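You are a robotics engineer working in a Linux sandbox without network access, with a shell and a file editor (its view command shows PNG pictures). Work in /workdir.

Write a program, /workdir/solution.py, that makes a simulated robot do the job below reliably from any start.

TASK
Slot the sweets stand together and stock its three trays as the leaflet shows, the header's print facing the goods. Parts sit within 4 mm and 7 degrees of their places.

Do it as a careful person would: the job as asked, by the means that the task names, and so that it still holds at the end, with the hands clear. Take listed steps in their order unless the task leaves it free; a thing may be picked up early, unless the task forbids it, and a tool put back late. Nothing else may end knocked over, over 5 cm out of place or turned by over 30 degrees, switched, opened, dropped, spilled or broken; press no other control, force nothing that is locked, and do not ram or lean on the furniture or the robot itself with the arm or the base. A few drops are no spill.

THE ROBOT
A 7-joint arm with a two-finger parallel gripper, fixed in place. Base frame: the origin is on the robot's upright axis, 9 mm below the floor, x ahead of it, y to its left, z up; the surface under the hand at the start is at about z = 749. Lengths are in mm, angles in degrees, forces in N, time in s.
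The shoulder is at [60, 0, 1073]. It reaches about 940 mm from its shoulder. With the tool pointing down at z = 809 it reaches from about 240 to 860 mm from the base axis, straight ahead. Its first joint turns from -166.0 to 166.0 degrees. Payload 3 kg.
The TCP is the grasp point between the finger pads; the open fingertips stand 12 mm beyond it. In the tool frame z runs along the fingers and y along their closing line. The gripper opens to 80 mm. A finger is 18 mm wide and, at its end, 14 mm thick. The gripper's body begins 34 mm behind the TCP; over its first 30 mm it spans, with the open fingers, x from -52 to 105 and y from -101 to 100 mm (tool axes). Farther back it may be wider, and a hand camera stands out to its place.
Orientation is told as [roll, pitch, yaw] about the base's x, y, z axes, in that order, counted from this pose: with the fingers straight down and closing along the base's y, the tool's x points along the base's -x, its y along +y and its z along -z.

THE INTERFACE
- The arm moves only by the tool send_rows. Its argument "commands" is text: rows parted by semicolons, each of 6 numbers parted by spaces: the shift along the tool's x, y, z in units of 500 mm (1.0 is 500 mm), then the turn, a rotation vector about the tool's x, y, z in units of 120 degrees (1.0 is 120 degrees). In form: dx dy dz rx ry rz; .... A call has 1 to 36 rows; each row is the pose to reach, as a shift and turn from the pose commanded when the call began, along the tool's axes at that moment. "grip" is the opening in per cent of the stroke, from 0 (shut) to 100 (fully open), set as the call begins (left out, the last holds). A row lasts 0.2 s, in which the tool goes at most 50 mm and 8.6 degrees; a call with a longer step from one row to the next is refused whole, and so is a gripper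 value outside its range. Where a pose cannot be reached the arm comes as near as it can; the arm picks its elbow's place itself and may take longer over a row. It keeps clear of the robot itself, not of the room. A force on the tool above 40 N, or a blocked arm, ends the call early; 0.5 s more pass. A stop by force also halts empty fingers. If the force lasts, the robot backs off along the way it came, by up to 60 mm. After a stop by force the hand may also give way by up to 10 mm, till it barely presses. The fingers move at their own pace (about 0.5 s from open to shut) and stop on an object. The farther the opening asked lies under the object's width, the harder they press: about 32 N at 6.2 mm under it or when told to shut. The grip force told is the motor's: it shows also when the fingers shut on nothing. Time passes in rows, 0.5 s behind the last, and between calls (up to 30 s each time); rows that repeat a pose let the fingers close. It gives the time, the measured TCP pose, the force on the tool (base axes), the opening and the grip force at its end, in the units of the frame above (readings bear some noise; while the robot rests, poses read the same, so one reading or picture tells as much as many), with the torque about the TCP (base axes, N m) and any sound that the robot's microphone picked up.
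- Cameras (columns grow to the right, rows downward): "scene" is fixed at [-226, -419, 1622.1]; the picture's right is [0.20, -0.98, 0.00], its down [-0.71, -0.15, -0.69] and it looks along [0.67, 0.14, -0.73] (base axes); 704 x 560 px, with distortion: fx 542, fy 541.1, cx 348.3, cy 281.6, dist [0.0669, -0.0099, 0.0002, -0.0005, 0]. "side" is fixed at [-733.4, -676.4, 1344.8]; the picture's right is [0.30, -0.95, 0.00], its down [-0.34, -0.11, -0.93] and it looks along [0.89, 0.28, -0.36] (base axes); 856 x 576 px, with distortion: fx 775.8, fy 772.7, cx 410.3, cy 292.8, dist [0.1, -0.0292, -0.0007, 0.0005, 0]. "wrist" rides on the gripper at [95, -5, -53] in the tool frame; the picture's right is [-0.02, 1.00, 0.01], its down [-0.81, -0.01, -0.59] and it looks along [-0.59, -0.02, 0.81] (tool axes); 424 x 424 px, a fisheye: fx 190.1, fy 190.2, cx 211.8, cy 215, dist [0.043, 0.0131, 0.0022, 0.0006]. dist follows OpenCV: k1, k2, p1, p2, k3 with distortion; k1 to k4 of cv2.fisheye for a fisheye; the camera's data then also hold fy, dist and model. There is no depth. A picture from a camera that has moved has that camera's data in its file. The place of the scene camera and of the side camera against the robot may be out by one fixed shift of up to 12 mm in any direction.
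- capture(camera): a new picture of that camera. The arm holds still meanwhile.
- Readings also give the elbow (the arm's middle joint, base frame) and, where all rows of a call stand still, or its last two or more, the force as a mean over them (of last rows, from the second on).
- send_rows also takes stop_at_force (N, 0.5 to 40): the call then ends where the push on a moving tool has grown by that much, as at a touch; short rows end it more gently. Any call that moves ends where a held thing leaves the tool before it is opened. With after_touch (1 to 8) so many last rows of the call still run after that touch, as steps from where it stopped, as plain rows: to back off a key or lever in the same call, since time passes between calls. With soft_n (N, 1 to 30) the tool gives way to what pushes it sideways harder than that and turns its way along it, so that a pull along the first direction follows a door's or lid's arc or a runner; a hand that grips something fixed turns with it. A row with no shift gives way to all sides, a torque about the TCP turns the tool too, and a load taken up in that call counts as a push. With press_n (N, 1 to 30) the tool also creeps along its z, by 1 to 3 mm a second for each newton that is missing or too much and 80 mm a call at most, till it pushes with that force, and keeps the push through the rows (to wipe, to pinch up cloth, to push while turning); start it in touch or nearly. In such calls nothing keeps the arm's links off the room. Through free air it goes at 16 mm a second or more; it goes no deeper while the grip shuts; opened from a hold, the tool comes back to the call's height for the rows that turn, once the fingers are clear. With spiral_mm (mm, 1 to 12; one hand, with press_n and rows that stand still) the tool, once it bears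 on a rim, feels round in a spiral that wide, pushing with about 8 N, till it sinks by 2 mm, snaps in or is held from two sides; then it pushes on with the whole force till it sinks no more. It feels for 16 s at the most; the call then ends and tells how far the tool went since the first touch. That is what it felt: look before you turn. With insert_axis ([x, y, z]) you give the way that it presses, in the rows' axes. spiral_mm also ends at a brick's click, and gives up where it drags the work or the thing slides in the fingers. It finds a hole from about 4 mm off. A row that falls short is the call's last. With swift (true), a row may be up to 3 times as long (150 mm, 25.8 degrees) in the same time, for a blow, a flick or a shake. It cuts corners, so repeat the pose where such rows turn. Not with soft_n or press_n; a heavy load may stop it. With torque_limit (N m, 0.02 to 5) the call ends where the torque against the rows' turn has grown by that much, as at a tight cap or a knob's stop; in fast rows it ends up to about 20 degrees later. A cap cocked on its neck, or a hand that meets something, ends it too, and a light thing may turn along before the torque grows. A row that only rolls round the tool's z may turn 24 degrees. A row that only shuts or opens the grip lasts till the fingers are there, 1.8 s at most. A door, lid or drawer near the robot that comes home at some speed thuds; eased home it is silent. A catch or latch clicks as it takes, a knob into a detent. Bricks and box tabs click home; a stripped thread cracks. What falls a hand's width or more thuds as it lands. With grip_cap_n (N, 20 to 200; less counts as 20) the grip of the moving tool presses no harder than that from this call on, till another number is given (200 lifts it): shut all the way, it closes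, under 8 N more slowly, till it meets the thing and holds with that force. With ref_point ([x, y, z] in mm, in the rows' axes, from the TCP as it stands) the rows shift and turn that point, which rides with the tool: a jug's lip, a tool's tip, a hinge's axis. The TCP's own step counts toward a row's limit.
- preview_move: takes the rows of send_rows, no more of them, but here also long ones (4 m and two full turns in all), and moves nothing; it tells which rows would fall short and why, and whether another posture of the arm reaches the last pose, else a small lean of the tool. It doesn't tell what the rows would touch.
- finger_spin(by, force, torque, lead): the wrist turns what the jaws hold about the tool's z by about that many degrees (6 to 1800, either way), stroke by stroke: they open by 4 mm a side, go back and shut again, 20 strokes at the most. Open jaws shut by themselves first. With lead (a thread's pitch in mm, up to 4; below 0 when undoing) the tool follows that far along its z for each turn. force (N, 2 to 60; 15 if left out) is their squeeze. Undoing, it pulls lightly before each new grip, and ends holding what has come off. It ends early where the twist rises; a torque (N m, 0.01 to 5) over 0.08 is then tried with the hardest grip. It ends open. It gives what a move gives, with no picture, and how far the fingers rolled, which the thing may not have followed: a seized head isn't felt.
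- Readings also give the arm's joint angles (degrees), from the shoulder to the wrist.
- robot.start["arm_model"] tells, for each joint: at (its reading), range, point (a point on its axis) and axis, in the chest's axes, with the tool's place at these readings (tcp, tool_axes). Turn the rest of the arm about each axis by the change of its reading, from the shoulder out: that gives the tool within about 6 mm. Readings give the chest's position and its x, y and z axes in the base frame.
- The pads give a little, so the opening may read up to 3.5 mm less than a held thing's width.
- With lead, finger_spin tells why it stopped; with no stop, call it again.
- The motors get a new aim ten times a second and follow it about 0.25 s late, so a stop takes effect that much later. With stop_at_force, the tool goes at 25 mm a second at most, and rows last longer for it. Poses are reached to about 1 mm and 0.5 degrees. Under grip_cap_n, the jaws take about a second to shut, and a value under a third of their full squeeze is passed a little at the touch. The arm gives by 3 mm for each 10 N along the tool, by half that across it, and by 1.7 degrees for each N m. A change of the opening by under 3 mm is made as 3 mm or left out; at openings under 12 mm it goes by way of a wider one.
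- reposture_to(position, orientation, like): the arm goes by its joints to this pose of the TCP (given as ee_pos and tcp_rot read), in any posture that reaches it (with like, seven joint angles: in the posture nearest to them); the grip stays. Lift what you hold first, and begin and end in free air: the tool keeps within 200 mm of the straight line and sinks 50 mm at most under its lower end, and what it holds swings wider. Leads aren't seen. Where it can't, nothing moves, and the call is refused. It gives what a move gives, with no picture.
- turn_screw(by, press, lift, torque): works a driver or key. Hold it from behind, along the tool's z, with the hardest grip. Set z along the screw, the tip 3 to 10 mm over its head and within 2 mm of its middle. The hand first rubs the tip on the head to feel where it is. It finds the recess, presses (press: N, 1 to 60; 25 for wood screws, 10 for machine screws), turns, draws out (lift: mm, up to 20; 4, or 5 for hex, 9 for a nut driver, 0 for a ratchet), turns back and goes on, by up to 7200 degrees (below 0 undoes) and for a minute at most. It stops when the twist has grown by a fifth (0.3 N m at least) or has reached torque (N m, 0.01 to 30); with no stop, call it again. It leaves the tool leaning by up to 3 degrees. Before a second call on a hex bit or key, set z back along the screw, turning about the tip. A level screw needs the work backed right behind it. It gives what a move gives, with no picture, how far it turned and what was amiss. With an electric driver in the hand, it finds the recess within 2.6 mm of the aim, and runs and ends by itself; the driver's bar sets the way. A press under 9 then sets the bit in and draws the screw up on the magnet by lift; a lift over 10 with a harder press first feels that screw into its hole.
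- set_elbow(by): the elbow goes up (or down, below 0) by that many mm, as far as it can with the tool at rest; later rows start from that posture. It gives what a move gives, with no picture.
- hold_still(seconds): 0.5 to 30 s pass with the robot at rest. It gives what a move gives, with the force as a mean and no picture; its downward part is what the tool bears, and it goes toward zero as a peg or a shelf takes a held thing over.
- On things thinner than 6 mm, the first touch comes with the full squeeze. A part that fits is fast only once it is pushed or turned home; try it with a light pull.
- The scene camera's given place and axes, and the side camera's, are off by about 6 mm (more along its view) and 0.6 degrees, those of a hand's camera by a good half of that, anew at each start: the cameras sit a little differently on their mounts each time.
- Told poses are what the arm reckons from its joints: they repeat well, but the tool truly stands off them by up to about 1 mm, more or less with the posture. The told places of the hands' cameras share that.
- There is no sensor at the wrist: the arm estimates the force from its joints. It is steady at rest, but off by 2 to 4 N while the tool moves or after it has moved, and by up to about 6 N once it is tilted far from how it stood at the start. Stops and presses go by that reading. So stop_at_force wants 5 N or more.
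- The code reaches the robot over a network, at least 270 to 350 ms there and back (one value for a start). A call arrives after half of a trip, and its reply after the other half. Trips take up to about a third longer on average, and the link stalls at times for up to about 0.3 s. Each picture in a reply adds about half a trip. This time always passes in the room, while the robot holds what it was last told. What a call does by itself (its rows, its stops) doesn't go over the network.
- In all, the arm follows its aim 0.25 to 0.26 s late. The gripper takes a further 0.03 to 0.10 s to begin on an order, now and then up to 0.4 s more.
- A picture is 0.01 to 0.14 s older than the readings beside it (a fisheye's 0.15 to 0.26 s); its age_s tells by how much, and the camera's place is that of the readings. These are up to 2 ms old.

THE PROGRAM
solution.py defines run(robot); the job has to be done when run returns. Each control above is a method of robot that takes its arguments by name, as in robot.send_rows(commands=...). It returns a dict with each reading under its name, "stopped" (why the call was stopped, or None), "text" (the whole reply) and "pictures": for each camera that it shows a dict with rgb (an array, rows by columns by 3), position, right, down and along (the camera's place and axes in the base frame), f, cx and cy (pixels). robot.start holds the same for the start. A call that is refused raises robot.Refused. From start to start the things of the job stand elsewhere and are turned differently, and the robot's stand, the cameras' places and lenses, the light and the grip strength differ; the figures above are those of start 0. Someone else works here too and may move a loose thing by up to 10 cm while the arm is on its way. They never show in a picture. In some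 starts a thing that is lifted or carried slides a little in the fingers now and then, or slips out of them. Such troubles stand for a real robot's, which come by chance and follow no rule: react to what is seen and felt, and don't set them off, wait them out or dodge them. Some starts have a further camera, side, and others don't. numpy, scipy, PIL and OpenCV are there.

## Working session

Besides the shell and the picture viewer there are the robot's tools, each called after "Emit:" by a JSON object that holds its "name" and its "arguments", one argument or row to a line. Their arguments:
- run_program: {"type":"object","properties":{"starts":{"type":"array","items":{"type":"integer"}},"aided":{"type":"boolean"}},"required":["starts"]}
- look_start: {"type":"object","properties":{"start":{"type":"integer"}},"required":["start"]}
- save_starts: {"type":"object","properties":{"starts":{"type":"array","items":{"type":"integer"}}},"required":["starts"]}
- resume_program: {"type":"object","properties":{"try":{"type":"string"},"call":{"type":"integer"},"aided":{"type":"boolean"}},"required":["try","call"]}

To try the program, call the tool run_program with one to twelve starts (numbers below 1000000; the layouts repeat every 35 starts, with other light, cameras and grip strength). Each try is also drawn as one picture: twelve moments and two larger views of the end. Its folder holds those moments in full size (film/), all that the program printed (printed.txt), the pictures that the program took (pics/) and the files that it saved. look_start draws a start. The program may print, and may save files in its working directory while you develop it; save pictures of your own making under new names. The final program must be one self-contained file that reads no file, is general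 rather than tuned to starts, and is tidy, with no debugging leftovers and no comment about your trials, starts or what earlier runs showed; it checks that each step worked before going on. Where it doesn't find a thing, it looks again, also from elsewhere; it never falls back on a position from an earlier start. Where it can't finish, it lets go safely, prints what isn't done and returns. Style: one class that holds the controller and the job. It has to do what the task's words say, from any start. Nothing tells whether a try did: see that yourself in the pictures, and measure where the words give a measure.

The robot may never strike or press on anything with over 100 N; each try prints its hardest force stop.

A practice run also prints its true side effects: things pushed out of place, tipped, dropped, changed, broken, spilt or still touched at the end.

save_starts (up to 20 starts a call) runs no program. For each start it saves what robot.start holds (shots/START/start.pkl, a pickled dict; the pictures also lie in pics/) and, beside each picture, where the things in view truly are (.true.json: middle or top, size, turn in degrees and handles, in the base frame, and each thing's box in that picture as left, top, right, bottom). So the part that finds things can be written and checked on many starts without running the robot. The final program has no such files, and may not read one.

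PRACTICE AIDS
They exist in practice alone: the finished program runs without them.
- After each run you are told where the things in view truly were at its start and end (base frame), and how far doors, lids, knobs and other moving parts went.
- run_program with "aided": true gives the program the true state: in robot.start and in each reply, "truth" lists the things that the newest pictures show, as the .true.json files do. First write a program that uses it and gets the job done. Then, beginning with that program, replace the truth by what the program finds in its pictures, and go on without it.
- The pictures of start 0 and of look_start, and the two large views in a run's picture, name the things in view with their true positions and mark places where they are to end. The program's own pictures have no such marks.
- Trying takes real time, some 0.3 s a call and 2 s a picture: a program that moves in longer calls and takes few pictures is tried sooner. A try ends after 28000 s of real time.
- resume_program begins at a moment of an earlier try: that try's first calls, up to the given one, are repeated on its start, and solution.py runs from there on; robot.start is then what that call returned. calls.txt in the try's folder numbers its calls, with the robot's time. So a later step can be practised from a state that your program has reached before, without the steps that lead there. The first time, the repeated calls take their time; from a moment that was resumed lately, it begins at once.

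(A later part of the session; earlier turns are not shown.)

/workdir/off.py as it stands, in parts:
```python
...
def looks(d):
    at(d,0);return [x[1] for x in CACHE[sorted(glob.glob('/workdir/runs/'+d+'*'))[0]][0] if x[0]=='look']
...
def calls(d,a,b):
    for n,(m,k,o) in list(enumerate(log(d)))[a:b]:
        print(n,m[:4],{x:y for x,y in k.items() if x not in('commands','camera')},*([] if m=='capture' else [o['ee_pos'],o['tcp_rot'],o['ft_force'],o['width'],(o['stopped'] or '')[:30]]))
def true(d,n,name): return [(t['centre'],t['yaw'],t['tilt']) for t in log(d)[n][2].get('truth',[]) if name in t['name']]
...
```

```bash
cd /workdir; cat runs/072_start287/out.txt | cut -c1-200; ls runs/072_start287 runs/072_start287/film; cat stub_hb.py; cat off.py
```

```text
   sheet 0.89
UNWIND [88.2, -6.9, -64.2, 135.5, -7.8, 47.8, -174.5]
   print -0.58 -0.52
== surveyed @43 t=128 cpu=49
   effort 29
   plan mint pack cost 3.8 open 18/10 rise 0.0 [0.0, 0.0, 40.8, 0.0, 0.0, 0.0] [618.0, 15.0, -285.0, -0.0, 0.0, 6.0]
   width 37.1 36.9 22.1
ASIDE mint pack True
== side board @55 t=160 cpu=51
   plan side board cost 13.3 open 6/10 rise 0.0 [72.6, 0.0, 162.3, 0.0, 0.0, 0.0] [743.0, 51.0, -159.0, 0.0, 0.0, 38.0]
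   width 5.5 5.7 22.7
   gate [0 0] [0. 0.] True [-0.1  0.3 -6.4] 3.2
   off [ 0.8  0.5  0.3 -0.1  0.2 -0.2] [0.3, -0.2, 8.7]
   press 25 [ 406.   12. -272.   -0.    0.   38.] [ 0.9 -0.7  0.2] [0.6, 0.8, 11.7]
  !78 [1.4, -1.0, -0.2] ['stops so far: 1, the hardest at 40 N', 'stopped in row 2: the force on the tool passed its limit at 40 N (the readings are from after the stop)']
   sits side board [1.01 0.87] [-0.   0.1  0. ] [-0. -0.]
== side board @84 t=226 cpu=57
   plan side board cost 12.0 open 18/10 rise 0.0 [72.6, 0.0, 162.3, 0.0, 0.0, 0.0] [763.0, 49.0, -159.0, -0.0, -0.0, 39.0]
   width 5.5 5.7 21.9
   gate [0 0] [0. 0.] True [-0.4  0.4 -6.7] 2.6
   off [ 0.2  0.5 -0.1  0.2 -0.1  0. ] [0.3, -0.1, 9.9]
   press 25 [ 490.   40. -272.   -0.    0.   10.] [-0.   0.2  0.1] [-1.1, -1.4, 10.6]
   sits side board [1.02 0.88] [-0.2  0.2  0. ] [-0. -0.]
   sits side board [0.97 0.82] [-0.   0.3  0. ] [ 0. -0.]
== white tray @112 t=290 cpu=65
   plan white tray cost 4.0 open 18/10 rise 0.0 [0.0, 0.0, 15.0, 0.0, 0.0, 90.0] [659.0, 56.0, -310.0, -0.0, 0.0, 47.0]
   width 45.2 45.3 22.1
   gate [122   0] [0. 0.] True [-0.2 -0.3 -5.5] -1.7
   gate [-122    0] [0. 0.] True [-0.   0.1 -5.6] 0.2
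   off [ 0.4 -0.   0.  -0.3  0.  -0.1] [0.8, 0.9, -0.3]
   sits white tray [1.08 0.98] [ 0.4  0.4 -0. ] [ 0. -0.]
== black tray @140 t=353 cpu=72
   plan black tray cost 8.8 open 6/10 rise 0.0 [0.0, 0.0, 15.0, 0.0, 0.0, 90.0] [518.0, 65.0, -310.0, -0.0, 0.0, 48.0]
   width 45.2 45.3 21.8
   gate [122   0] [0. 0.] True [ 0.1  0.5 -5.4] -2.0
   gate [-122    0] [0. 0.] True [ 0.5 -0.5 -5.1] -1.3
   off [ 0.3  0.2 -0.3 -0.   0.  -0. ] [-1.4, 1.1, 5.5]
   sits white tray [1.08 0.98] [0.5 0.6 0. ] [ 0. -0.]
   sits black tray [1.04 0.95] [ 0.4  0.2 -0. ] [-0.  0.]
== brown tray @167 t=411 cpu=79
   plan brown tray cost 6.5 open 18/10 rise 0.0 [0.0, 23.6, 15.0, 0.0, 0.0, 90.0] [571.0, 60.0, -310.0, -0.0, 0.0, 55.0]
   width 45.2 45.3 22.3
   gate [122   0] [0. 0.] True [-0.1 -0.2 -5.2] -0.5
   gate [-122    0] [0. 0.] True [-0.  -0.3 -5.6] -2.0
   off [-0.3 -0.3 -0.4 -0.3 -0.3  0. ] [-0.3, 0.0, 2.2]
   sits white tray [1.08 0.98] [ 0.3  0.2 -0. ] [ 0. -0.]
   sits black tray [1.05 0.95] [ 0.2 -0.1 -0. ] [-0.  0.]
   sits brown tray [1.04 0.94] [-0.1 -0.7 -0. ] [0. 0.]
== header @194 t=470 cpu=87
Setback: things have moved round the header
FOUND True []
== header @208 t=503 cpu=91
Setback: things have moved round the header
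FOUND True []
== header @222 t=535 cpu=96
Setback: things have moved round the header
FOUND True []
== header @236 t=567 cpu=100
Setback: things have moved round the header
FOUND True []
== header @250 t=599 cpu=104
Setback: things have moved round the header
FOUND True []
== END @264 t=632 cpu=106
runs/072_start287:
calls.txt
film
film.png
log.pkl
out.txt
pics
printed.txt
solution.py
states.pkl

runs/072_start287/film:
00_0s.png
01_25s.png
02_59s.png
03_91s.png
04_155s.png
05_191s.png
06_239s.png
07_285s.png
08_359s.png
09_445s.png
10_523s.png
11_632s.png
import sys; sys.path.insert(0,'/workdir')
from devrun import *
BIAS=[(1.8,0),(-1.8,0),(3.5,0),(-3.5,0),(0,8),(0,-9),(2.5,0),(-2.5,0),(5,0),(0,6)]
def run(robot):
    k=0
    while True:
        try: os.mkdir('/workdir/claim/%d'%k);break
        except FileExistsError: k+=1
    S=begin(robot);sys.stdout=open('out.txt','w',buffering=1)
    left=[BIAS[k%len(BIAS)]];ent,adv=Dev.entries,Dev.advance
    def entries(s,plan):
        E,t=ent(s,plan)
        if plan.part.shape is HEADER and left:
            b=left.pop();print('BIAS',b)
            for e in E: e.rim=e.rim+[*b,0]
        return E,t
    def advance(s):
        if s.steps and not s.open_frame(): raise End
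        adv(s)
    Dev.entries,Dev.advance=entries,advance
    try: S.build()
    except End: print('HEADER DONE')
    except Exception: print('FAILED',traceback.format_exc()[-900:])
    S.mark('END')
from devrun import *
from common import tile,truth
def overlay(S,view,parts=None,f=2,crop=None,gain=1):
    im=cv2.resize(np.asarray(view.lens['rgb'])[...,::-1],None,fx=f,fy=f,interpolation=cv2.INTER_CUBIC)
    im=np.clip(im*float(gain),0,255).astype(np.uint8)
    for p in (S.parts if parts is None else parts):
        P,_=S.edges(view,p,S.parts)
        for x,y in np.round((S.pixels(view,P)+.5)*f-.5).astype(int): im[y,x]=(0,255,0) if p is not S.held else (255,255,0)
    if crop: im=im[crop[1]*f:crop[3]*f,crop[0]*f:crop[2]*f].copy()
    cv2.putText(im,str(view.n),(0,15),0,.6,(0,255,255),2)
    return im
def save(ims,n): cv2.imwrite('/workdir/v/a.png',tile(ims,n))
def looks(d):
    at(d,0);return [x[1] for x in CACHE[sorted(glob.glob('/workdir/runs/'+d+'*'))[0]][0] if x[0]=='look']
def peaks(S,v,part,a,b,w,th=6):
    """edge positions along a line a..b in the part's frame, averaged over +-w"""
    a,b=np.array(a,float),np.array(b,float);n=int(norm(b-a)*20);L=np.linspace(a,b,n);P=L[None]+np.linspace(-1,1,9)[:,None,None]*np.array(w)
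    p=sample(v.rgb,S.pixels(v,carried(S.sized(part.pose),P)),cv2.INTER_CUBIC).mean(0)
    from scipy.ndimage import gaussian_filter1d as G;from scipy.signal import find_peaks
    g=norm(G(p,3,axis=0,order=1),axis=1)*20;k=find_peaks(g,height=th*3,distance=14)[0];ax=abs(b-a).argmax()
    return L[k,ax].round(2).tolist()
def zoom(d,n,f=5,w=55):
    S,v=at(d,n);c=S.pixels(v,S.held.pose[None,:3,3])[0].astype(int).clip(w,424-w)
    return overlay(S,v,f=f,crop=(c[0]-w,c[1]-w,c[0]+w,c[1]+w),gain=1.2)
def why(S,p,pose,sel=lambda w:True,play=6):
    R=S.relief(1,p);how=HANDLING[p.shape]
    for w in how.holds:
        for a in list(how.twins)[:2]:
            if not sel(w): continue
            T=pose@turn(a*Z)@S.offset(*w.place)@w.pose;P=S.bulk(T,max(12.5,w.width*S.scale+play))
            c,r=(P[:,:2]+ROOM+.5).astype(int).T;o=R.heights[r,c]-P[:,2]+S.table+1;k=o.argmax()
            print('     ',a,show(w.pose@FINGERS_DOWN)[2:],'strain %.1f'%S.strain(T),S.stance(T).round()[[0,3,4,5]],'lift %.1f'%o[k],carried(inv(T),P[k]).round())
def track(d,names=('board','tray')):
    """changes of the true places during an aided run"""
    L=read(sorted(glob.glob('/workdir/runs/'+d+'*'))[0]+'/log.pkl');seen=set()
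    for n,(m,k,o) in enumerate(L):
        for t in o.get('truth') or []:
            key=(t['name'],tuple(t['centre']),t['yaw'],t['tilt'],tuple(t['foot_top_z']))
            if key not in seen and any(x in t['name'] for x in names):
                seen.add(key)
                if n>30: print(n,*key)
def log(d): at(d,0);return CACHE[sorted(glob.glob('/workdir/runs/'+d+'*'))[0]][1].L
def calls(d,a,b):
    for n,(m,k,o) in list(enumerate(log(d)))[a:b]:
        print(n,m[:4],{x:y for x,y in k.items() if x not in('commands','camera')},*([] if m=='capture' else [o['ee_pos'],o['tcp_rot'],o['ft_force'],o['width'],(o['stopped'] or '')[:30]]))
def true(d,n,name): return [(t['centre'],t['yaw'],t['tilt']) for t in log(d)[n][2].get('truth',[]) if name in t['name']]
def mark(d,n):
    at(d,0);return blank(Record(n=n),[x for x in CACHE[sorted(glob.glob('/workdir/runs/'+d+'*'))[0]][0] if x[0]=='mark' and x[1]>=n][0][2])
```

```bash
cd /workdir; cat src/e_find.py
```

```text
    # --------------------------------------------------------------------------------- finding

    def sweep(self, radius=500, twist=0):
        """Pictures of the whole table, which lies round the middle of the scene camera's view."""
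        bearing = heading(self.middle - self.shoulder)
        aside = 55 if self.stance(self.tool)[1] < bearing else -55
        height = self.table + 370 - self.shoulder[2]
        return [self.look_from(self.posed([radius, angle, height, 0, 0, twist]))
                for angle in np.linspace(*np.clip([bearing - aside, bearing + aside], -BEARING, BEARING), 6)]

    def survey(self):
        """Finds every thing of the job, with more pictures from elsewhere for those that are missed."""
        self.set_fingers(STROKE)
        views = self.sweep()
        self.parts = []
        sweeps = [(620, 60), (420, -60)]
        for what, find in [("base", self.find_base), ("leaflet", self.find_leaflet),
                           ("base's front", self.measure_base), ("rack", self.find_rack),
                           ("trays and goods", self.find_loose), ("order of the goods", self.read_leaflet)]:
            while not find(views):
                if not sweeps:
                    raise Setback(f"cannot make out the {what}")
                views += self.sweep(*sweeps.pop(0))
        self.area = Delaunay([part.pose[:2, 3] for part in self.parts])
        self.list_steps()

    def find_base(self, views):
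        found, = self.search(views, self.middle, 480, [self.outline(BASE, COLOURS["base"])], cell=6)
        self.base = new_part("base", found[0][1])
        self.base.seat = np.eye(4)
        return self.fit([[self.base]], views, (20, 20, 0, 0, 0, 5), WIDE, rig=RIG)[0] > 0.5

    def find_leaflet(self, views):
        """Finds the sheet by its lower edge. Its size is its own, and is kept in its pose."""
        scale, tries = self.scale, []
        for size in SHEET_SIZES / scale:
            width = SHEET_WIDTH * size
            ends = np.vstack([patch(10, side * (width / 2 + 25), 12, 14, 0) for side in (1, -1)])
            wanted = Record(points=np.linspace(-Y, Y, 200) * width / 2, ways=np.tile(Y, (200, 1)),
                            yaws=np.arange(0, 360, 2.5), patches=[
                                (patch(10, 0, 12, width - 30, 0), COLOURS["paper"]),
                                (patch(-14, 0, 12, width, 0), COLOURS["table"]), (ends, COLOURS["table"])])
            for _, pose in self.search(views, self.base.pose[:3, 3], 850, [wanted], cell=5, count=6)[0]:
                self.scale = scale * size
                sheet = new_part("leaflet", pose @ turn(-SHEET_SLOPE * Y))
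                quality, = self.fit([[sheet]], views, (15, 15, 15, 2, 4, 2), WIDE, rig=(0,) * 6 + (0.04, 0))
                sheet.pose[:3, :3] *= self.scale / scale
                self.scale = scale
                tries.append((quality, sheet))
        quality, self.leaflet = max(tries, key=lambda one: one[0])
        print("   sheet", round(quality, 2))
        if quality > 0.65:
            self.parts.append(self.leaflet)
        return quality > 0.65

    def measure_base(self, views):
        """Looks at the base from all sides, which calibrates the camera and shows the front's red strip."""
        views += [self.look_from(self.vantage(self.base.pose[:3, 3], *how)) for how in [
            (300, 180), (300, 90), (340, 0, 25), (340, 0, 0, -25), (340, 0, -25), (300, -90)]]
        quality, = self.fit([[self.base]], views, (20, 20, 0, 0, 0, 5), WIDE, rig=RIG)
        strip = np.linspace([-100.5, -100, 9], [-100.5, 100, 9], 20)
        front, back = [self.shows(views, self.base, carried(turn(a * Z), strip), "print") for a in (0, 180)]
        if back > front:
            self.base.pose = self.base.pose @ turn(180 * Z)
        if quality > 0.6:
            self.parts.append(self.base)
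        return quality > 0.6

    def colours(self, views, part, points):
        """The tints of those points of a part that the pictures show."""
        points = carried(self.sized(part.pose), points)
        return np.vstack([tint(sample(view.rgb, self.pixels(view, points[None]))[0])[
            self.in_sight(view, points, [part] + self.parts)] for view in views])

    def shows(self, views, part, points, colour):
        """How much the points of a part look like a colour, from 0 to 1."""
        alike = likeness(self.colours(views, part, points), COLOURS[colour])
        return alike.sum() / (len(alike) + 1)

    def nearest(self, views, pose, count=6):
        """The pictures that show a place best."""
        place = pose[None, :3, 3]
        return sorted(views, key=lambda view: (not self.in_sight(view, place, [])[0],
                                               norm(self.eye(view)[:3, 3] - place)))[:count]

    def find_rack(self, views):
        """Finds the header by its top edge and tries the ways in which the boards can stand beside it."""
        wanted = self.outline(HEADER, COLOURS["wood"], RACK_FLOOR)
        wanted.patches = [(patch(0, 0, 2, 260, 85), COLOURS["wood"])]
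        tries = []
        for _, pose in self.search(views, self.base.pose[:3, 3], 650, [wanted], count=6)[0]:
            near = self.nearest(views, pose)
            for side, way in itertools.product((0, 180), repeat=2):
                rack = pose @ turn(side * Z) @ self.offset(-RACK_PITCH)
                slots = [rack @ self.offset(x * RACK_PITCH, 0, RACK_FLOOR) for x in (1, 0, -1)]
                group = [new_part("rack", rack), new_part("header", slots[0])]
                group += [new_part("side board", slot @ turn((90 + way) * Z)) for slot in slots[1:]]
                tries.append((self.fit([group], near, (10, 15, 0, 0, 0, 3), (8, 5, 3, 2))[0], group, near))
        _, group, near = max(tries, key=lambda one: one[0])
        qualities = self.fit([[part] for part in group], near, (3, 3, 0, 0, 0, 0.5), (4, 3, 2, 2))
        if qualities.min() < 0.3:
            return False
        self.parts += group
        self.rack = group[0]
        self.faced(group[1], views)
        return True

    def print_side(self, views, header):
        """Above 0 if the print is on the header's front as it is posed, below 0 if on its back."""
        face = carried(shift(-2.3, 0, 60) @ turn(90 * Y), patch(0, 0, 50, 220, 0))
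        front, back = [self.shows(views, header, points, "print") - self.shows(views, header, points, "wood")
                       for points in (face, face * [-1, 1, 1])]
        print("   print", round(front, 2), round(back, 2))
        return front - back

    def faced(self, part, views):
        """The part; if it is the header, posed so that the print is on its front."""
        if part.shape is HEADER and self.print_side(views, part) < 0:
            part.pose = part.pose @ turn(180 * Z)
        return part

    def missing(self, names):
        return Counter(names) - Counter(part.name for part in self.parts)

    def find_loose(self, views, centre=None, radius=700):
        """Finds the trays and goods on the table that are not known: first those that stand, then
        those that lie. Tells whether all are known now."""
        for lying, least in [(False, 0.8), (True, 0.62)]:
            ways = [(name, np.eye(4), SHAPES[name]) for name in self.missing(LOOSE)]
            ways += [(name, *fall) for name in self.missing(GOODS) if lying for fall in falls(SHAPES[name])]
            wanted = [self.outline(body, COLOURS[name], -SHAPES[name].round * pose[2, 3]) for name, pose, body in ways]
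            tries = []
            for (name, pose, _), found in zip(ways, self.search(views, self.middle if centre is None else centre, radius, wanted)):
                for score, spot in found:
                    if score > 0.1:
                        part = new_part(name, spot @ self.scaled(pose))
                        tries.append((score, self.settle(part, self.nearest(views, spot)), part))
            self.admit([(score * quality ** 2, part) for score, quality, part in tries if quality > least])
        return not self.missing(LOOSE)

    def find_fallen(self, views, place):
        """Finds things that are not known, however they lie, in pictures from all round a place."""
        cloud, tries = self.unknown_edges(views, place), []
        for name in self.missing(SLOTTED + LOOSE) if len(cloud) else ():
            points = cloud
            if name in LOOSE:
                alike = [sample(cv2.dilate(likeness(tint(view.rgb), COLOURS[name]), None, iterations=2),
                                self.pixels(view, cloud[None]))[0] for view in views]
                points = cloud[np.mean(alike, 0) > 0.3]
            poses = list(self.lay_on(SHAPES[name], points)) if len(points) > 20 else []
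            for pose in poses + (self.lay_on_colour(name, views, place) if SHAPES[name].round else []):
                part = new_part(name, pose)
                quality, = self.fit([[part]], views, (8,) * 6, (4, 3, 2, 2), shift(*self.centre(part)))
                lowest = carried(self.sized(part.pose), part.shape.points)[:, 2].min()
                if (quality > 0.8 and lowest > self.table - 4 and not (name in GOODS and part.pose[2, 2] < -0.9)
                        and len(self.showing([part], views, len(part.shape.points) / 2)) > 2):
                    tries.append((quality, self.faced(part, views)))
        print("   fallen", [(part.name, round(quality, 2)) for quality, part in tries])
        self.admit(tries)

    def admit(self, tries):
        """Takes the best of the rated parts as found, as far as they are missing and their place is free."""
        for _, part in sorted(tries, key=lambda one: -one[0]):
            if self.missing(SLOTTED + LOOSE)[part.name] and not any(self.in_place_of(part, other) for other in self.parts):
                self.parts.append(part)
                if part.name in GOODS and not upright(part.pose):
                    self.find_top(part)

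    def in_place_of(self, part, other):
        """Whether a part would be where another one is. Goods may have given way a little."""
        depth = 8 if other.name in GOODS else 4
        return (norm(self.centre(part) - self.centre(other)) < 15
                or self.clash(part, other, depth) or self.clash(other, part, depth))

    def fit_resting(self, part, views, spread):
        """Fits a part where it rests. In their slots, the boards and the header can lean either way."""
        home, fits = part.pose, []
        for lean in (0, 2, -2) if part.name in SLOTTED else (0,):
            part.pose = home @ turn(lean * (X if part.shape is BOARD else Y))
            fits.append((self.fit([[part]], views, spread, NEAR)[0] - 0.03 * bool(lean), part.pose))
        quality, part.pose = max(fits, key=lambda one: one[0])
        return quality

    def fit_askew(self, part, views):
        """Fits a part as if it had not gone all the way into its place. Gives the best quality and pose."""
        how, home, fits = HANDLING[part.shape], part.pose, []
        rim = how.gates[-1].rim
        for lift, angles in [(rim / 2, how.askew), (rim / 2, -how.askew), (rim, 0 * X)]:
            part.pose = home @ motion([0, 0, lift, *angles])
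            fits.append((self.refit([part], views, (2,) * 6), part.pose))
        part.pose = home
        return max(fits, key=lambda one: one[0])

    def find_slotted(self, views):
        """Looks in all slots for the boards and the header that are not known."""
        for name in self.missing(SLOTTED).elements():
            poses = [self.rack.pose @ self.offset(x * RACK_PITCH, 0, RACK_FLOOR) @ turn((a + 90 * (name != "header")) * Z)
                     for x in (1, 0, -1) for a in (0, 180)]
            tries = []
            for pose in poses + [self.base.pose @ seat for other, seat in self.open_frame() if other == name]:
                part, near = new_part(name, pose), self.nearest(views, pose, 3)
                askew = self.fit_askew(part, near)[1]
                for start, spread, bonus in [(pose, HANDLING[part.shape].rest, 0.1), (askew, (2,) * 6, 0)]:
                    part = new_part(name, start)
                    self.refit([part], near, spread)
                    quality, = self.fit([[part]], near, spread)
                    if quality > 0.7 and all(norm((part.pose - other.pose)[:2, 3]) > 25
                                             for other in self.parts if other.name in SLOTTED):
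                        tries.append((quality + bonus, part))
            print("   slotted", [round(one[0], 2) for one in tries])
            if tries:
                self.parts.append(self.faced(max(tries, key=lambda one: one[0])[1], views))

    def settle(self, part, views):
        """Fits a thing that the search has turned up. What has fallen over may lean on something."""
        quality, = self.fit([[part]], views, (8, 8, 0, 0, 0, 8), (3, 2, 2))
        if not upright(part.pose):
            flat = quality, part.pose
            leaning = self.fit([[part]], views, (8,) * 6)[0] - 0.1, part.pose
            quality, part.pose = max(flat, leaning, key=lambda one: one[0])
        return quality

    def find_top(self, part):
        """Looks at lying goods from both sides to tell by their print which end is their top."""
        depth, width, height = part.shape.size
        views = [self.look_from(self.vantage(self.centre(part), 220, *how)) for how in [(0, 0, 20), (80, 20), (-80, -20)]]
        self.fit([[part]], views, (2,) * 6, NEAR)
        band = np.linspace([depth / 2 + 0.3, -width / 4, 0], [depth / 2 + 0.3, width / 4, 0], 9) * [1, not part.shape.round, 1]
        band = np.vstack([carried(turn(a * Z), band) for a in HANDLING[part.shape].twins])
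        marked, plain = [norm(self.colours(views, part, band + share * height * Z) - tint(COLOURS[part.name]), axis=1)
                         for share in (MARKS[part.name], 1 - MARKS[part.name])]
        print("   top", marked.mean().round(2), plain.mean().round(2), len(marked))
        if len(marked) and len(plain) and marked.mean() < plain.mean():
            part.pose = part.pose @ self.offset(z=height) @ turn(180 * X)

    def clash(self, part, other, depth):
        """Whether a part would be in another one by more than a depth."""
        points = carried(inv(self.sized(other.pose)) @ self.sized(part.pose),
                         np.vstack([skin(part.shape.boxes, 12), part.shape.boxes.mean(1)]))
        return depth_in(other.shape.boxes, points).max() > depth

    def read_leaflet(self, views):
        """Reads off the leaflet's view from above which goods go into which pocket."""
        panel = carried(self.sized(self.leaflet.pose), PANEL)
        view = self.look_from(self.vantage(panel, 230, inward=-15))
        self.fit([[self.leaflet]], [view], (6, 6, 6, 1, 2, 1), WIDE)

        def printed(points):
            return sample(view.rgb, self.pixels(view, carried(self.sized(self.leaflet.pose), points)))

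        paper = np.median(printed(PANEL + patch(0, 65, 60, 6, 0)[None])[0], axis=0)
        spot = patch(0, 0, 4, 8, 0)
        readings = []
        for slip in itertools.product(range(-9, 10), range(-9, 10), [0]):
            stock, worst = [], 0
            for tier in TIERS:
                spots = PANEL + slip + PANEL_SCALE * np.array([[[tier.x, y, 0]] for y in tier.pockets]) + spot
                seen = tint(printed(spots) * 255 / paper)
                unlike = norm(seen[:, None] - tint([[COLOURS[name]] for name in tier.stock]), axis=3).mean(2)
                pockets, goods = linear_sum_assignment(unlike)
                stock.append([tier.stock[k] for k in goods])
                worst += unlike[pockets, goods].mean() / len(TIERS)
            readings.append((worst, stock))
        worst, self.stock = min(readings)
        return worst < 0.3

    def stand(self):
        return [part for part in self.parts if part.seat is not None]

    def group_of(self, part):
        """The part with all that moves with it; what stands on the table comes first."""
        racked = [self.rack] + [p for p in self.parts if p.name in SLOTTED and p.seat is None
                                and upright(p.pose) and norm((p.pose - self.rack.pose)[:3, 3]) < 45]
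        return next((group for group in (self.stand(), racked) if part in group), [part])

    def showing(self, group, views, least):
        """The pictures that should show more than so many edge points of a group."""
        return [view for view in views if sum(len(self.edges(view, part, self.parts)[0]) for part in group) > least]

    def strays(self, views, place, radius):
        """Fits the things round a place anew, and gives the groups that the pictures show to have gone.
        A small error of height counts for much from close by, so a poor fit is tried again with that free.
        From afar the base and the rack half fit beside their places, so more is asked of them."""
        gone = []
        for part in self.parts:
            group = self.group_of(part)
            if part in (self.leaflet, self.held, *group[1:]) or norm(part.pose[:2, 3] - place[:2]) > radius:
                continue
            poses = [p.pose for p in group]
            near = self.nearest(self.showing(group, views, sum(len(p.shape.points) for p in group) / 4), part.pose)
            least = 0.7 if part in (self.base, self.rack) and len(views) > 1 else 0.5
            if near and self.refit(group, near, ON_TABLE, 100) < least:
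                set_poses(group, poses)
                if self.fit([group], near, (1, 1, 3, 0, 0, 1), NEAR)[0] < 0.7:
                    gone.append(group)
                set_poses(group, poses)
        return gone

    def follow(self, group, views, least=0.5):
        """Finds the stand or the rack again after it has been moved."""
        back = inv(self.sized(group[0].pose))
        points = np.vstack([carried(back @ self.sized(p.pose), p.shape.points) for p in group])
        ways = np.vstack([p.shape.ways @ (inv(group[0].pose) @ p.pose)[:3, :3].T for p in group])
        level = (abs(ways[:, 2]) < 0.1) & (points[:, 2] > 10)
        points[:, 2] = (points[:, 2] / 3).round() * 3
        wanted = Record(points=points[level], ways=ways[level], patches=[],
                        yaws=heading(group[0].pose[:3, 0]) + np.arange(-60, 61, 2.5))
        seats = [inv(group[0].pose) @ part.pose for part in group]
        tries = []
        for _, pose in [(0, group[0].pose), *self.search(views, group[0].pose[:3, 3], 300, [wanted], count=6)[0]]:
            copy = [new_part(part.name, pose @ seat) for part, seat in zip(group, seats)]
            known, self.parts = self.parts, [part for part in self.parts if part not in group]
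            quality, = self.fit([copy], views, ON_TABLE)
            tries.append((quality * bool(self.showing(copy, views, len(points) / 6)), copy))
            self.parts = known
        quality, copy = max(tries, key=lambda one: one[0])
        if quality > least:
            set_poses(group, [part.pose for part in copy])
        return quality > least

    def take_stock(self, place):
        """Looks round a place, then farther afield, till every thing is known again."""
        place, self.ceiling = np.array([*place[:2], self.table]), STAND_HEIGHT
        views = [self.look_from(self.vantage(place, 320, twist)) for twist in (90, 0, -70)]
        for sweep, spot in [(None, place), ((500, 0), self.base.pose[:3, 3]), ((620, 60), self.rack.pose[:3, 3])]:
            views += self.sweep(*sweep) if sweep else []
            gone = self.strays(views, place, np.inf if sweep else 250)
            self.parts = [part for part in self.parts if [part] not in gone or part in (self.base, self.rack)]
            lost = [group[0] for group in gone
                    if group[0] in self.parts and not self.follow(group, self.nearest(views, group[0].pose))]
            if self.base in lost:
                continue
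            self.ceiling = GOODS_HEIGHT
            for part in self.group_of(self.rack):
                self.refit([part], self.nearest(views, part.pose), ON_TABLE if part is self.rack else HANDLING[part.shape].rest)
            self.find_slotted(views)
            self.find_loose(views, *(self.middle, 700) if sweep else (place, 300))
            if self.missing(LOOSE + SLOTTED) and not self.held:
                self.set_fingers(STROKE)
                ring = [self.look_from(self.vantage(spot, 400, twist)) for twist in range(-95, 181, 55)]
                self.find_fallen(ring, spot)
                views += ring
            if not lost and not self.missing(LOOSE + SLOTTED):
                return
        if self.base in lost:
            raise Setback("cannot find the stand")
```

```bash
cd /workdir; cat devrun.py; cat > /tmp/t1.py <<'E'
from off import *
d='072_start287'
calls(d,190,224)
print(looks(d)[-30:])
for n in (0,100,196,197,198): print(n,true(d,n,''))
E
PYTHONPATH=/workdir python3 /tmp/t1.py 2>&1 | cut -c1-220
```

```text
"""dev harness: logs the calls, traces the fits, keeps checkpoints"""
import sys,pickle,time,traceback,copy,glob,os
sys.path.insert(0,'/workdir')
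import numpy as np,cv2,sol
np.set_printoptions(suppress=True)
from sol import *
import warnings;warnings.filterwarnings('ignore',message='Gimbal')
def show(T): return np.r_[T[:3,3],Rotation.from_matrix(T[:3,:3]).as_euler('xyz',degrees=True)].round(1).tolist()
def strip(r):
    r=dict(r)
    if r.get('pictures'): r['pictures']={k:{**v,'rgb':cv2.imencode('.png',np.asarray(v['rgb']))[1]} for k,v in r['pictures'].items()}
    return r
def dress(r):
    r=dict(r)
    if r.get('pictures'): r['pictures']={k:{**v,'rgb':cv2.imdecode(v['rgb'],1)} for k,v in r['pictures'].items()}
    return r
class Log:
    def __init__(s,r): s.r=r;s.start=r.start;s.Refused=r.Refused;s.f=open('log.pkl','wb');s.n=0;pickle.dump(('start',{},strip(r.start)),s.f)
    def __getattr__(s,m):
        def call(**k):
            o=getattr(s.r,m)(**k);s.n+=1;pickle.dump((m,k,strip(o)),s.f);s.f.flush()
            if m not in('capture','set_elbow') and (o['stopped'] and k.get('stop_at_force')!=10 or 'out of reach' in o['text'] or 'sound' in o['text'] or 'spiral_mm' in k):
                print('  !%d'%s.n,o['ft_force'],[l.replace('the force on the tool changed by as much as was asked','F').split('; the commanded')[0] for l in o['text'].split('\n') if l.split(':')[0] not in KNOWN])
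            return o
        return call
KNOWN={'t','ee_pos','tcp_rot','ft_force','ft_torque','width','finger_force','joint angles','elbow','chest position','chest axes',"joints allow a turn about the tool's z of"}
def read(f):
    L=[];f=open(f,'rb')
    try:
        while 1:L.append(pickle.load(f))
    except (EOFError,pickle.UnpicklingError): return L
class End(BaseException):pass
class Replay:
    class Refused(Exception):pass
    def __init__(s,d,n=0): s.L=read(d+'/log.pkl');s.start=dress(s.L[0][2]);s.n=n
    def __getattr__(s,m):
        def call(**k):
            s.n+=1
            if s.n>=len(s.L): raise End
            if m=='capture':
                while s.L[s.n][0]!=m: s.S.reading=s.L[s.n][2];s.n+=1
            elif s.L[s.n][0]=='capture': s.n-=1;return s.S.reading
            return dress(s.L[s.n][2])
        return call
ALL=dict(SHAPES,base=BASE,rack=RACK,leaflet=LEAFLET)
class P(pickle.Pickler):
    def persistent_id(s,o):
        for k,v in ALL.items():
            if o is v: return k
        for k,v in enumerate(TIERS):
            if o is v: return k
class U(pickle.Unpickler):
    def persistent_load(s,k): return TIERS[k] if isinstance(k,int) else ALL[k]
import io
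def freeze(o): b=io.BytesIO();P(b).dump(o);return b.getvalue()
def thaw(b): return U(io.BytesIO(b)).load()
class Dev(SweetsStand):
    quiet=True;store=None
    def state(s): return freeze({k:({a:b for a,b in v.items() if a!='pictures'} if k=='reading' else v) for k,v in s.__dict__.items() if k not in('robot','store')})
    def look(s,*a,**k):
        v=super().look(*a,**k);v.n=s.robot.n
        if s.store: pickle.dump(('look',v.n,s.state()),s.store);s.store.flush()
        return v
    def mark(s,name):
        print('== %s @%d t=%.0f cpu=%.0f'%(name,s.robot.n,s.reading['t'],time.process_time()))
        if s.store: pickle.dump(('mark',s.robot.n,s.state()),s.store);s.store.flush()
    def survey(s):
        super().survey();s.quiet=False;s.mark('surveyed')
    def add_part(s,step):
        s.mark(step[0][0]);super().add_part(step)
    def grasp(s,p):
        T=p.part.pose@p.hold
        print('   plan',p.part.name,'cost %.1f open %d/%d rise %.1f'%(p.cost,p.opening-p.width,p.release-p.width,p.rise),show(p.hold@FINGERS_DOWN),s.stance(T).round().tolist());super().grasp(p)
    def sight_held(s,v):
        g=s.grip;super().sight_held(v)
        if s.grip is not g: print('   SLID',v.n,amount(s.grip@inv(g)).round(1).tolist())
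    def move_aside(s,p,*a):
        o=super().move_aside(p,*a);print('ASIDE',p.name,o);return o
    def unwind(s): print('UNWIND',s.reading['joint angles']);super().unwind()
    def strays(s,*a):
        g=super().strays(*a)
        if g: print('GONE',[(x[0].name,x[0].pose[:2,3].round().tolist()) for x in g],s.robot.n)
        return g
    def find_loose(s,*a):
        n=len(s.parts);o=super().find_loose(*a)
        if s.area: print('FOUND',o,[(p.name,show(p.pose)) for p in s.parts[n:]])
        return o
    def fit(s,groups,views,*a,**k):
        old=[g[0].pose for g in groups];q=super().fit(groups,views,*a,**k)
        if not s.quiet and sys._getframe(1).f_code.co_name in('fit_stand','sight','pick') and (min(q)<.7 or norm((old[0]-groups[0][0].pose)[:3,3])>1.5):
            print('   fit',sys._getframe(1).f_code.co_name,[v.n for v in views][-3:],'; '.join('%s q%.2f %s'%(g[0].name,x,amount(inv(o)@g[0].pose).round(1).tolist()) for g,o,x in zip(groups,old,q)))
        return q
def blank(robot,st):
    S=Dev.__new__(Dev);S.__init__(Record(start=pickle.load(open('/workdir/shots/0/start.pkl','rb'))));S.__dict__.update(thaw(st));S.robot=robot
    return S
def at(d,n):
    """offline: the state just before picture n, and that picture"""
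    d=sorted(glob.glob('/workdir/runs/'+d+'*'))[0]
    if d not in CACHE: CACHE[d]=(read(d+'/states.pkl'),Replay(d))
    st,r=CACHE[d];k,n,b=[x for x in st if x[0]=='look' and x[1]>=n][0]
    r.n=n-1;S=blank(r,b);r.S=S;S.quiet=True;return S,S.look(**r.L[n][1])
CACHE={}
def begin(robot,resume=None):
    r=Log(robot)
    if resume:
        S=blank(r,[x for x in read('/workdir/runs/%s/states.pkl'%resume[0]) if x[0]=='mark' and x[1]==resume[1]][0][2])
        if 'ee_pos' in robot.start: S.reading=robot.start
    else: S=Dev(r)
    S.store=open('states.pkl','wb');return S
Traceback (most recent call last):
  File "/tmp/t1.py", line 1, in <module>
    from off import *
  File "/workdir/off.py", line 1, in <module>
    from devrun import *
  File "/workdir/devrun.py", line 4, in <module>
    import numpy as np,cv2,sol
ModuleNotFoundError: No module named 'cv2'
```

View /workdir/runs/072_start287/film.png

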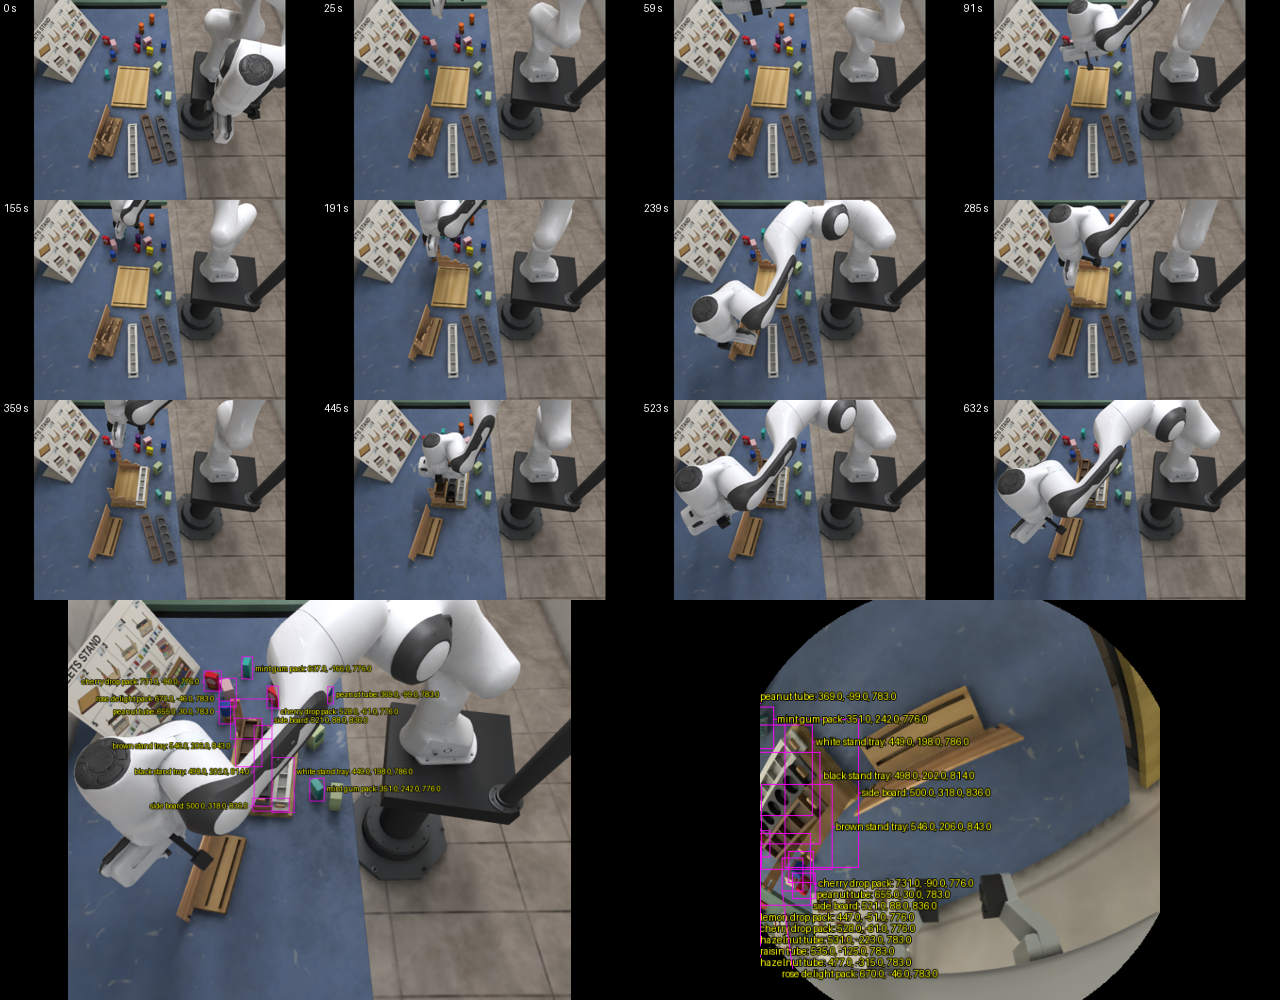

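```bash
cd /workdir; cat > t1.py <<'E'
from off import *
d='072_start287'
calls(d,190,224)
print(looks(d)[-30:])
E
python3 t1.py 2>&1 | cut -c1-220; cat src/b_optics.py | sed -n '/^HANDLING/,/^}/p;/^def gate/,/^$/p'; grep -n "rest" src/*.py | cut -c1-200
```

```text
190 send {} [529.8, 297.7, 1038.7] [0.0, -0.2, 5.1] [0.2, -0.6, 0.0] 55.1 
191 capt {}
192 send {} [545.6, 114.1, 1038.4] [0.1, -0.3, 5.1] [-0.1, -0.9, 1.4] 55.1 
193 send {} [545.7, 114.1, 1038.4] [0.0, 0.3, 5.1] [0.2, -0.2, 0.4] 55.1 
194 capt {}
195 send {'grip': np.float64(27.217337376972285)} [545.7, 114.1, 1038.4] [0.0, 0.3, 5.1] [0.3, -0.2, 0.4] 22.0 
196 send {} [593.8, 530.3, 890.1] [0.2, 0.3, 88.2] [0.3, -1.3, -0.5] 22.0 
197 send {} [593.5, 530.2, 884.2] [-0.3, -0.4, 88.6] [-0.1, -0.6, -0.2] 22.0 
198 capt {}
199 send {} [593.1, 531.0, 908.4] [-0.3, -0.3, 88.6] [1.5, 0.1, -0.7] 22.0 
200 send {} [598.7, 525.5, 1020.8] [0.0, -0.1, 134.5] [1.0, 0.4, -1.3] 22.0 
201 send {} [598.6, 525.6, 1020.6] [0.1, -0.1, 135.0] [0.4, 0.7, -1.3] 22.0 
202 capt {}
203 send {} [588.7, 526.4, 1020.7] [-0.4, -0.1, 44.7] [0.4, -1.1, 0.1] 22.0 
204 send {} [590.0, 525.5, 1020.0] [-0.1, 0.4, 44.8] [-0.7, -0.2, 0.5] 22.0 
205 capt {}
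206 send {} [588.0, 533.6, 1020.7] [0.1, 0.0, -25.2] [1.5, -0.3, 0.0] 22.0 
207 send {} [588.2, 532.4, 1020.7] [0.1, 0.0, -25.2] [0.8, -0.8, 0.5] 22.0 
208 capt {}
209 send {'grip': np.float64(27.217337376972285)} [588.2, 532.4, 1020.6] [0.1, 0.0, -25.2] [0.8, -0.8, 0.5] 22.0 
210 send {} [593.0, 530.2, 890.1] [0.1, -0.2, 88.5] [0.9, 0.9, 0.0] 22.0 
211 send {} [593.0, 530.2, 883.2] [0.0, 0.3, 88.4] [1.0, 1.0, -0.3] 22.0 
212 capt {}
213 send {} [593.0, 530.1, 907.9] [0.0, 0.3, 88.5] [0.8, -0.7, -1.5] 22.0 
214 send {} [597.7, 525.4, 1020.9] [0.1, -0.1, 134.6] [0.0, 1.0, -1.0] 22.0 
215 send {} [597.6, 526.1, 1020.4] [-0.2, 0.1, 134.9] [0.1, 1.6, -0.6] 22.0 
216 capt {}
217 send {} [588.0, 526.1, 1020.4] [0.0, -0.2, 44.7] [-0.2, 0.1, -0.7] 22.0 
218 send {} [589.8, 526.1, 1019.7] [-0.1, 0.2, 45.0] [1.1, 0.4, -1.6] 22.0 
219 capt {}
220 send {} [587.9, 532.5, 1020.5] [0.1, 0.1, -25.2] [0.4, 0.7, -0.6] 22.0 
221 send {} [587.8, 533.0, 1020.8] [-0.4, -0.1, -25.2] [0.8, -0.3, -1.1] 22.0 
222 capt {}
223 send {'grip': np.float64(27.217337376972285)} [587.7, 533.2, 1021.0] [-0.4, -0.1, -25.2] [0.7, -0.4, -1.2] 22.0 
[157, 164, 167, 171, 173, 179, 182, 184, 191, 194, 198, 202, 205, 208, 212, 216, 219, 222, 226, 230, 233, 236, 240, 244, 247, 250, 254, 258, 261, 264]
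def gate(point, rim, depth, slack, nudges, sway=()):
    """A point of a part that has to get by depth past a rim, which lies so high over the point's
    place. It may be off by slack along x and y. The way in is searched with one nudge aside for
    each try, and with the shifts of sway on the way down."""
    return Record(point=np.array(point), rim=rim, depth=depth, slack=np.array(slack), nudges=nudges, sway=sway)

HANDLING = {
    BOARD: Record(
        twins=[0], tip=0 * X, drop=0, squeeze=200, doubt=0.12, play=(0.5, 0.2, 0.05, 1.2, 0.02, 0.1),
        rest=(1, 0.5, 0, 1.5, 0, 0.5), gates=[gate((0, 0, 0), 14, 7.5, (1.2, 0.4), SPIRAL * (0.4, 0.7))], askew=4 * Y,
        holds=usable(BOARD, board_holds())),
    HEADER: Record(
        twins=[0], tip=-2 * X, drop=0, squeeze=200, doubt=0.05, play=(0.5, 4, 0.05, 0.02, 0.5, 0.2),
        gates=[gate((0, y, 0), 50, 5.5, (0.3, 0.6), SPIRAL * (0, 1)) for y in SIDES] + [
               gate((0, y, 25), 25, 5.5, (0.3, 0.6), CROSS * (0.7, 1.2), SWAY) for y in SIDES], askew=6 * X, rest=(0.5, 2, 0, 0, 3, 0.5),
        holds=usable(HEADER, header_holds())),
    **{tier.shape: Record(
        twins=[0, 180], tip=-2 * X, drop=0, squeeze=200, doubt=0.05, play=(0.5, 1.5, 0.05, 0.02, 0.1, 0.2),
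        gates=[gate((0, y, 0), 14, 5.5, (0.6, 0.5), SPIRAL[:10] * pitch)
               for y, pitch in zip(SIDES, [(0.5, 0.8), (0.8, 0.5)])], askew=3.3 * X,
        rest=(1, 1, 0, 0, 0, 1), holds=usable(tier.shape, tray_holds(tier))) for tier in TIERS},
    **{tier.goods: Record(
        twins=range(0, 360, 10 if tier.goods.round else 180), tip=0 * X, drop=11.5, squeeze=20, doubt=0.12,
        play=(0.5, 0.5, 0.05, 0.2, 0.2, 0.5), gates=[gate((0, 0, 0), 16, 4.5, (0.5, 0.5), SPIRAL * 0.8)], askew=4 * Y,
        rest=(1, 1, 0, 0, 0, 1), holds=goods_holds(tier.goods) + lying_holds(tier.goods)) for tier in TIERS}}
PRESSES = [hold((0, 0, 0), yaw, lean, 0, abs(lean) / 3 + abs(wrapped(yaw, 180)) / 60, -reach_of_tips(lean))
           for yaw in range(0, 360, 15) for lean in range(-60, 61, 12)]


def project(lens, points):
    """Pixels of points that are given in the camera's frame."""
    x, y, z = np.moveaxis(points, -1, 0)
    k = lens.get("dist", np.zeros(5))
    if lens.get("model") == "fisheye":
        r = np.hypot(x, y) + 1e-9
        angle = np.arctan2(r, z)
        gain = angle * np.polyval([k[3], k[2], k[1], k[0], 1], angle ** 2) / r
        u, v = x * gain, y * gain
    else:
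        a, b = x / z.clip(1), y / z.clip(1)
        r2 = (a * a + b * b).clip(0, 2)
        gain = np.polyval([k[4], k[1], k[0], 1], r2)
        u = a * gain + 2 * k[2] * a * b + k[3] * (r2 + 2 * a * a)
        v = b * gain + 2 * k[3] * a * b + k[2] * (r2 + 2 * b * b)
    return np.stack([lens["f"] * u + lens["cx"], lens.get("fy", lens["f"]) * v + lens["cy"]], -1)


def sample(image, pixels, how=cv2.INTER_LINEAR):
    return cv2.remap(image, pixels.astype(np.float32), None, how)


def tint(rgb):
    """Colours as two figures for hue and saturation and a lesser one for brightness."""
    r, g, b = np.moveaxis(np.asarray(rgb, np.float32), -1, 0)
    value = np.maximum(np.maximum(r, g), b) + 6
    return np.stack([(r - (g + b) / 2) / value, 0.87 * (g - b) / value, 0.35 * np.log(value)], -1)


def likeness(tints, colour):
    return np.exp(-0.5 * ((tints - tint(colour)) ** 2).sum(-1) / 0.2 ** 2)


def top_face(model):
    """Points on the faces of a model that lie at its very top."""
    points = skin(model.boxes, 2.5)
    points = points[points[:, 2] > model.size[2] - 0.1]
    return points[(abs(points[:, :2]) < model.size[:2] / 2 - 1).all(1)]
src/a_head.py:104:    """How deep each point lies in the nearest of the boxes; below 0 outside them."""
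src/b_optics.py:145:# play, rest: how loosely it sits in its seat, and where it is picked up.
src/b_optics.py:151:        rest=(1, 0.5, 0, 1.5, 0, 0.5), gates=[gate((0, 0, 0), 14, 7.5, (1.2, 0.4), SPIRAL * (0.4, 0.7))], askew=4 * Y,
src/b_optics.py:156:               gate((0, y, 25), 25, 5.5, (0.3, 0.6), CROSS * (0.7, 1.2), SWAY) for y in SIDES], askew=6 * X, rest=(0.5, 2, 0, 0, 3, 0.5),
src/b_optics.py:162:        rest=(1, 1, 0, 0, 0, 1), holds=usable(tier.shape, tray_holds(tier))) for tier in TIERS},
src/b_optics.py:166:        rest=(1, 1, 0, 0, 0, 1), holds=goods_holds(tier.goods) + lying_holds(tier.goods)) for tier in TIERS}}
src/c_see.py:102:        """For points on edges: how far off the picture's nearest edge is, in pixels, how much
src/d_move.py:86:        Gives the pose on that grid which takes a point of the tool nearest to where the goal has it."""
src/d_move.py:169:    def rest_pose(self, twist=0.0):
src/d_move.py:177:        over, down = self.route(self.rest_pose(stance[5] / 2))
src/d_move.py:184:        self.reposture(self.rest_pose(), [stance[1], 0, 0, 105, 0, 75, 0])
src/e_find.py:81:    def nearest(self, views, pose, count=6):
src/e_find.py:93:            near = self.nearest(views, pose)
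src/e_find.py:138:                        tries.append((score, self.settle(part, self.nearest(views, spot)), part))
src/e_find.py:176:    def fit_resting(self, part, views, spread):
src/e_find.py:177:        """Fits a part where it rests. In their slots, the boards and the header can lean either way."""
src/e_find.py:202:                part, near = new_part(name, pose), self.nearest(views, pose, 3)
src/e_find.py:204:                for start, spread, bonus in [(pose, HANDLING[part.shape].rest, 0.1), (askew, (2,) * 6, 0)]:
src/e_find.py:291:            near = self.nearest(self.showing(group, views, sum(len(p.shape.points) for p in group) / 4), part.pose)
src/e_find.py:331:                    if group[0] in self.parts and not self.follow(group, self.nearest(views, group[0].pose))]
src/e_find.py:336:                self.refit([part], self.nearest(views, part.pose), ON_TABLE if part is self.rack else HANDLING[part.shape].rest)
src/f_handle.py:77:                    or self.fit_resting(part, [view], HANDLING[part.shape].rest) < 0.5
src/f_handle.py:313:            seated = self.fit_resting(part, views, HANDLING[part.shape].play)
src/f_handle.py:610:                     lambda: self.travel(self.rest_pose())):
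```

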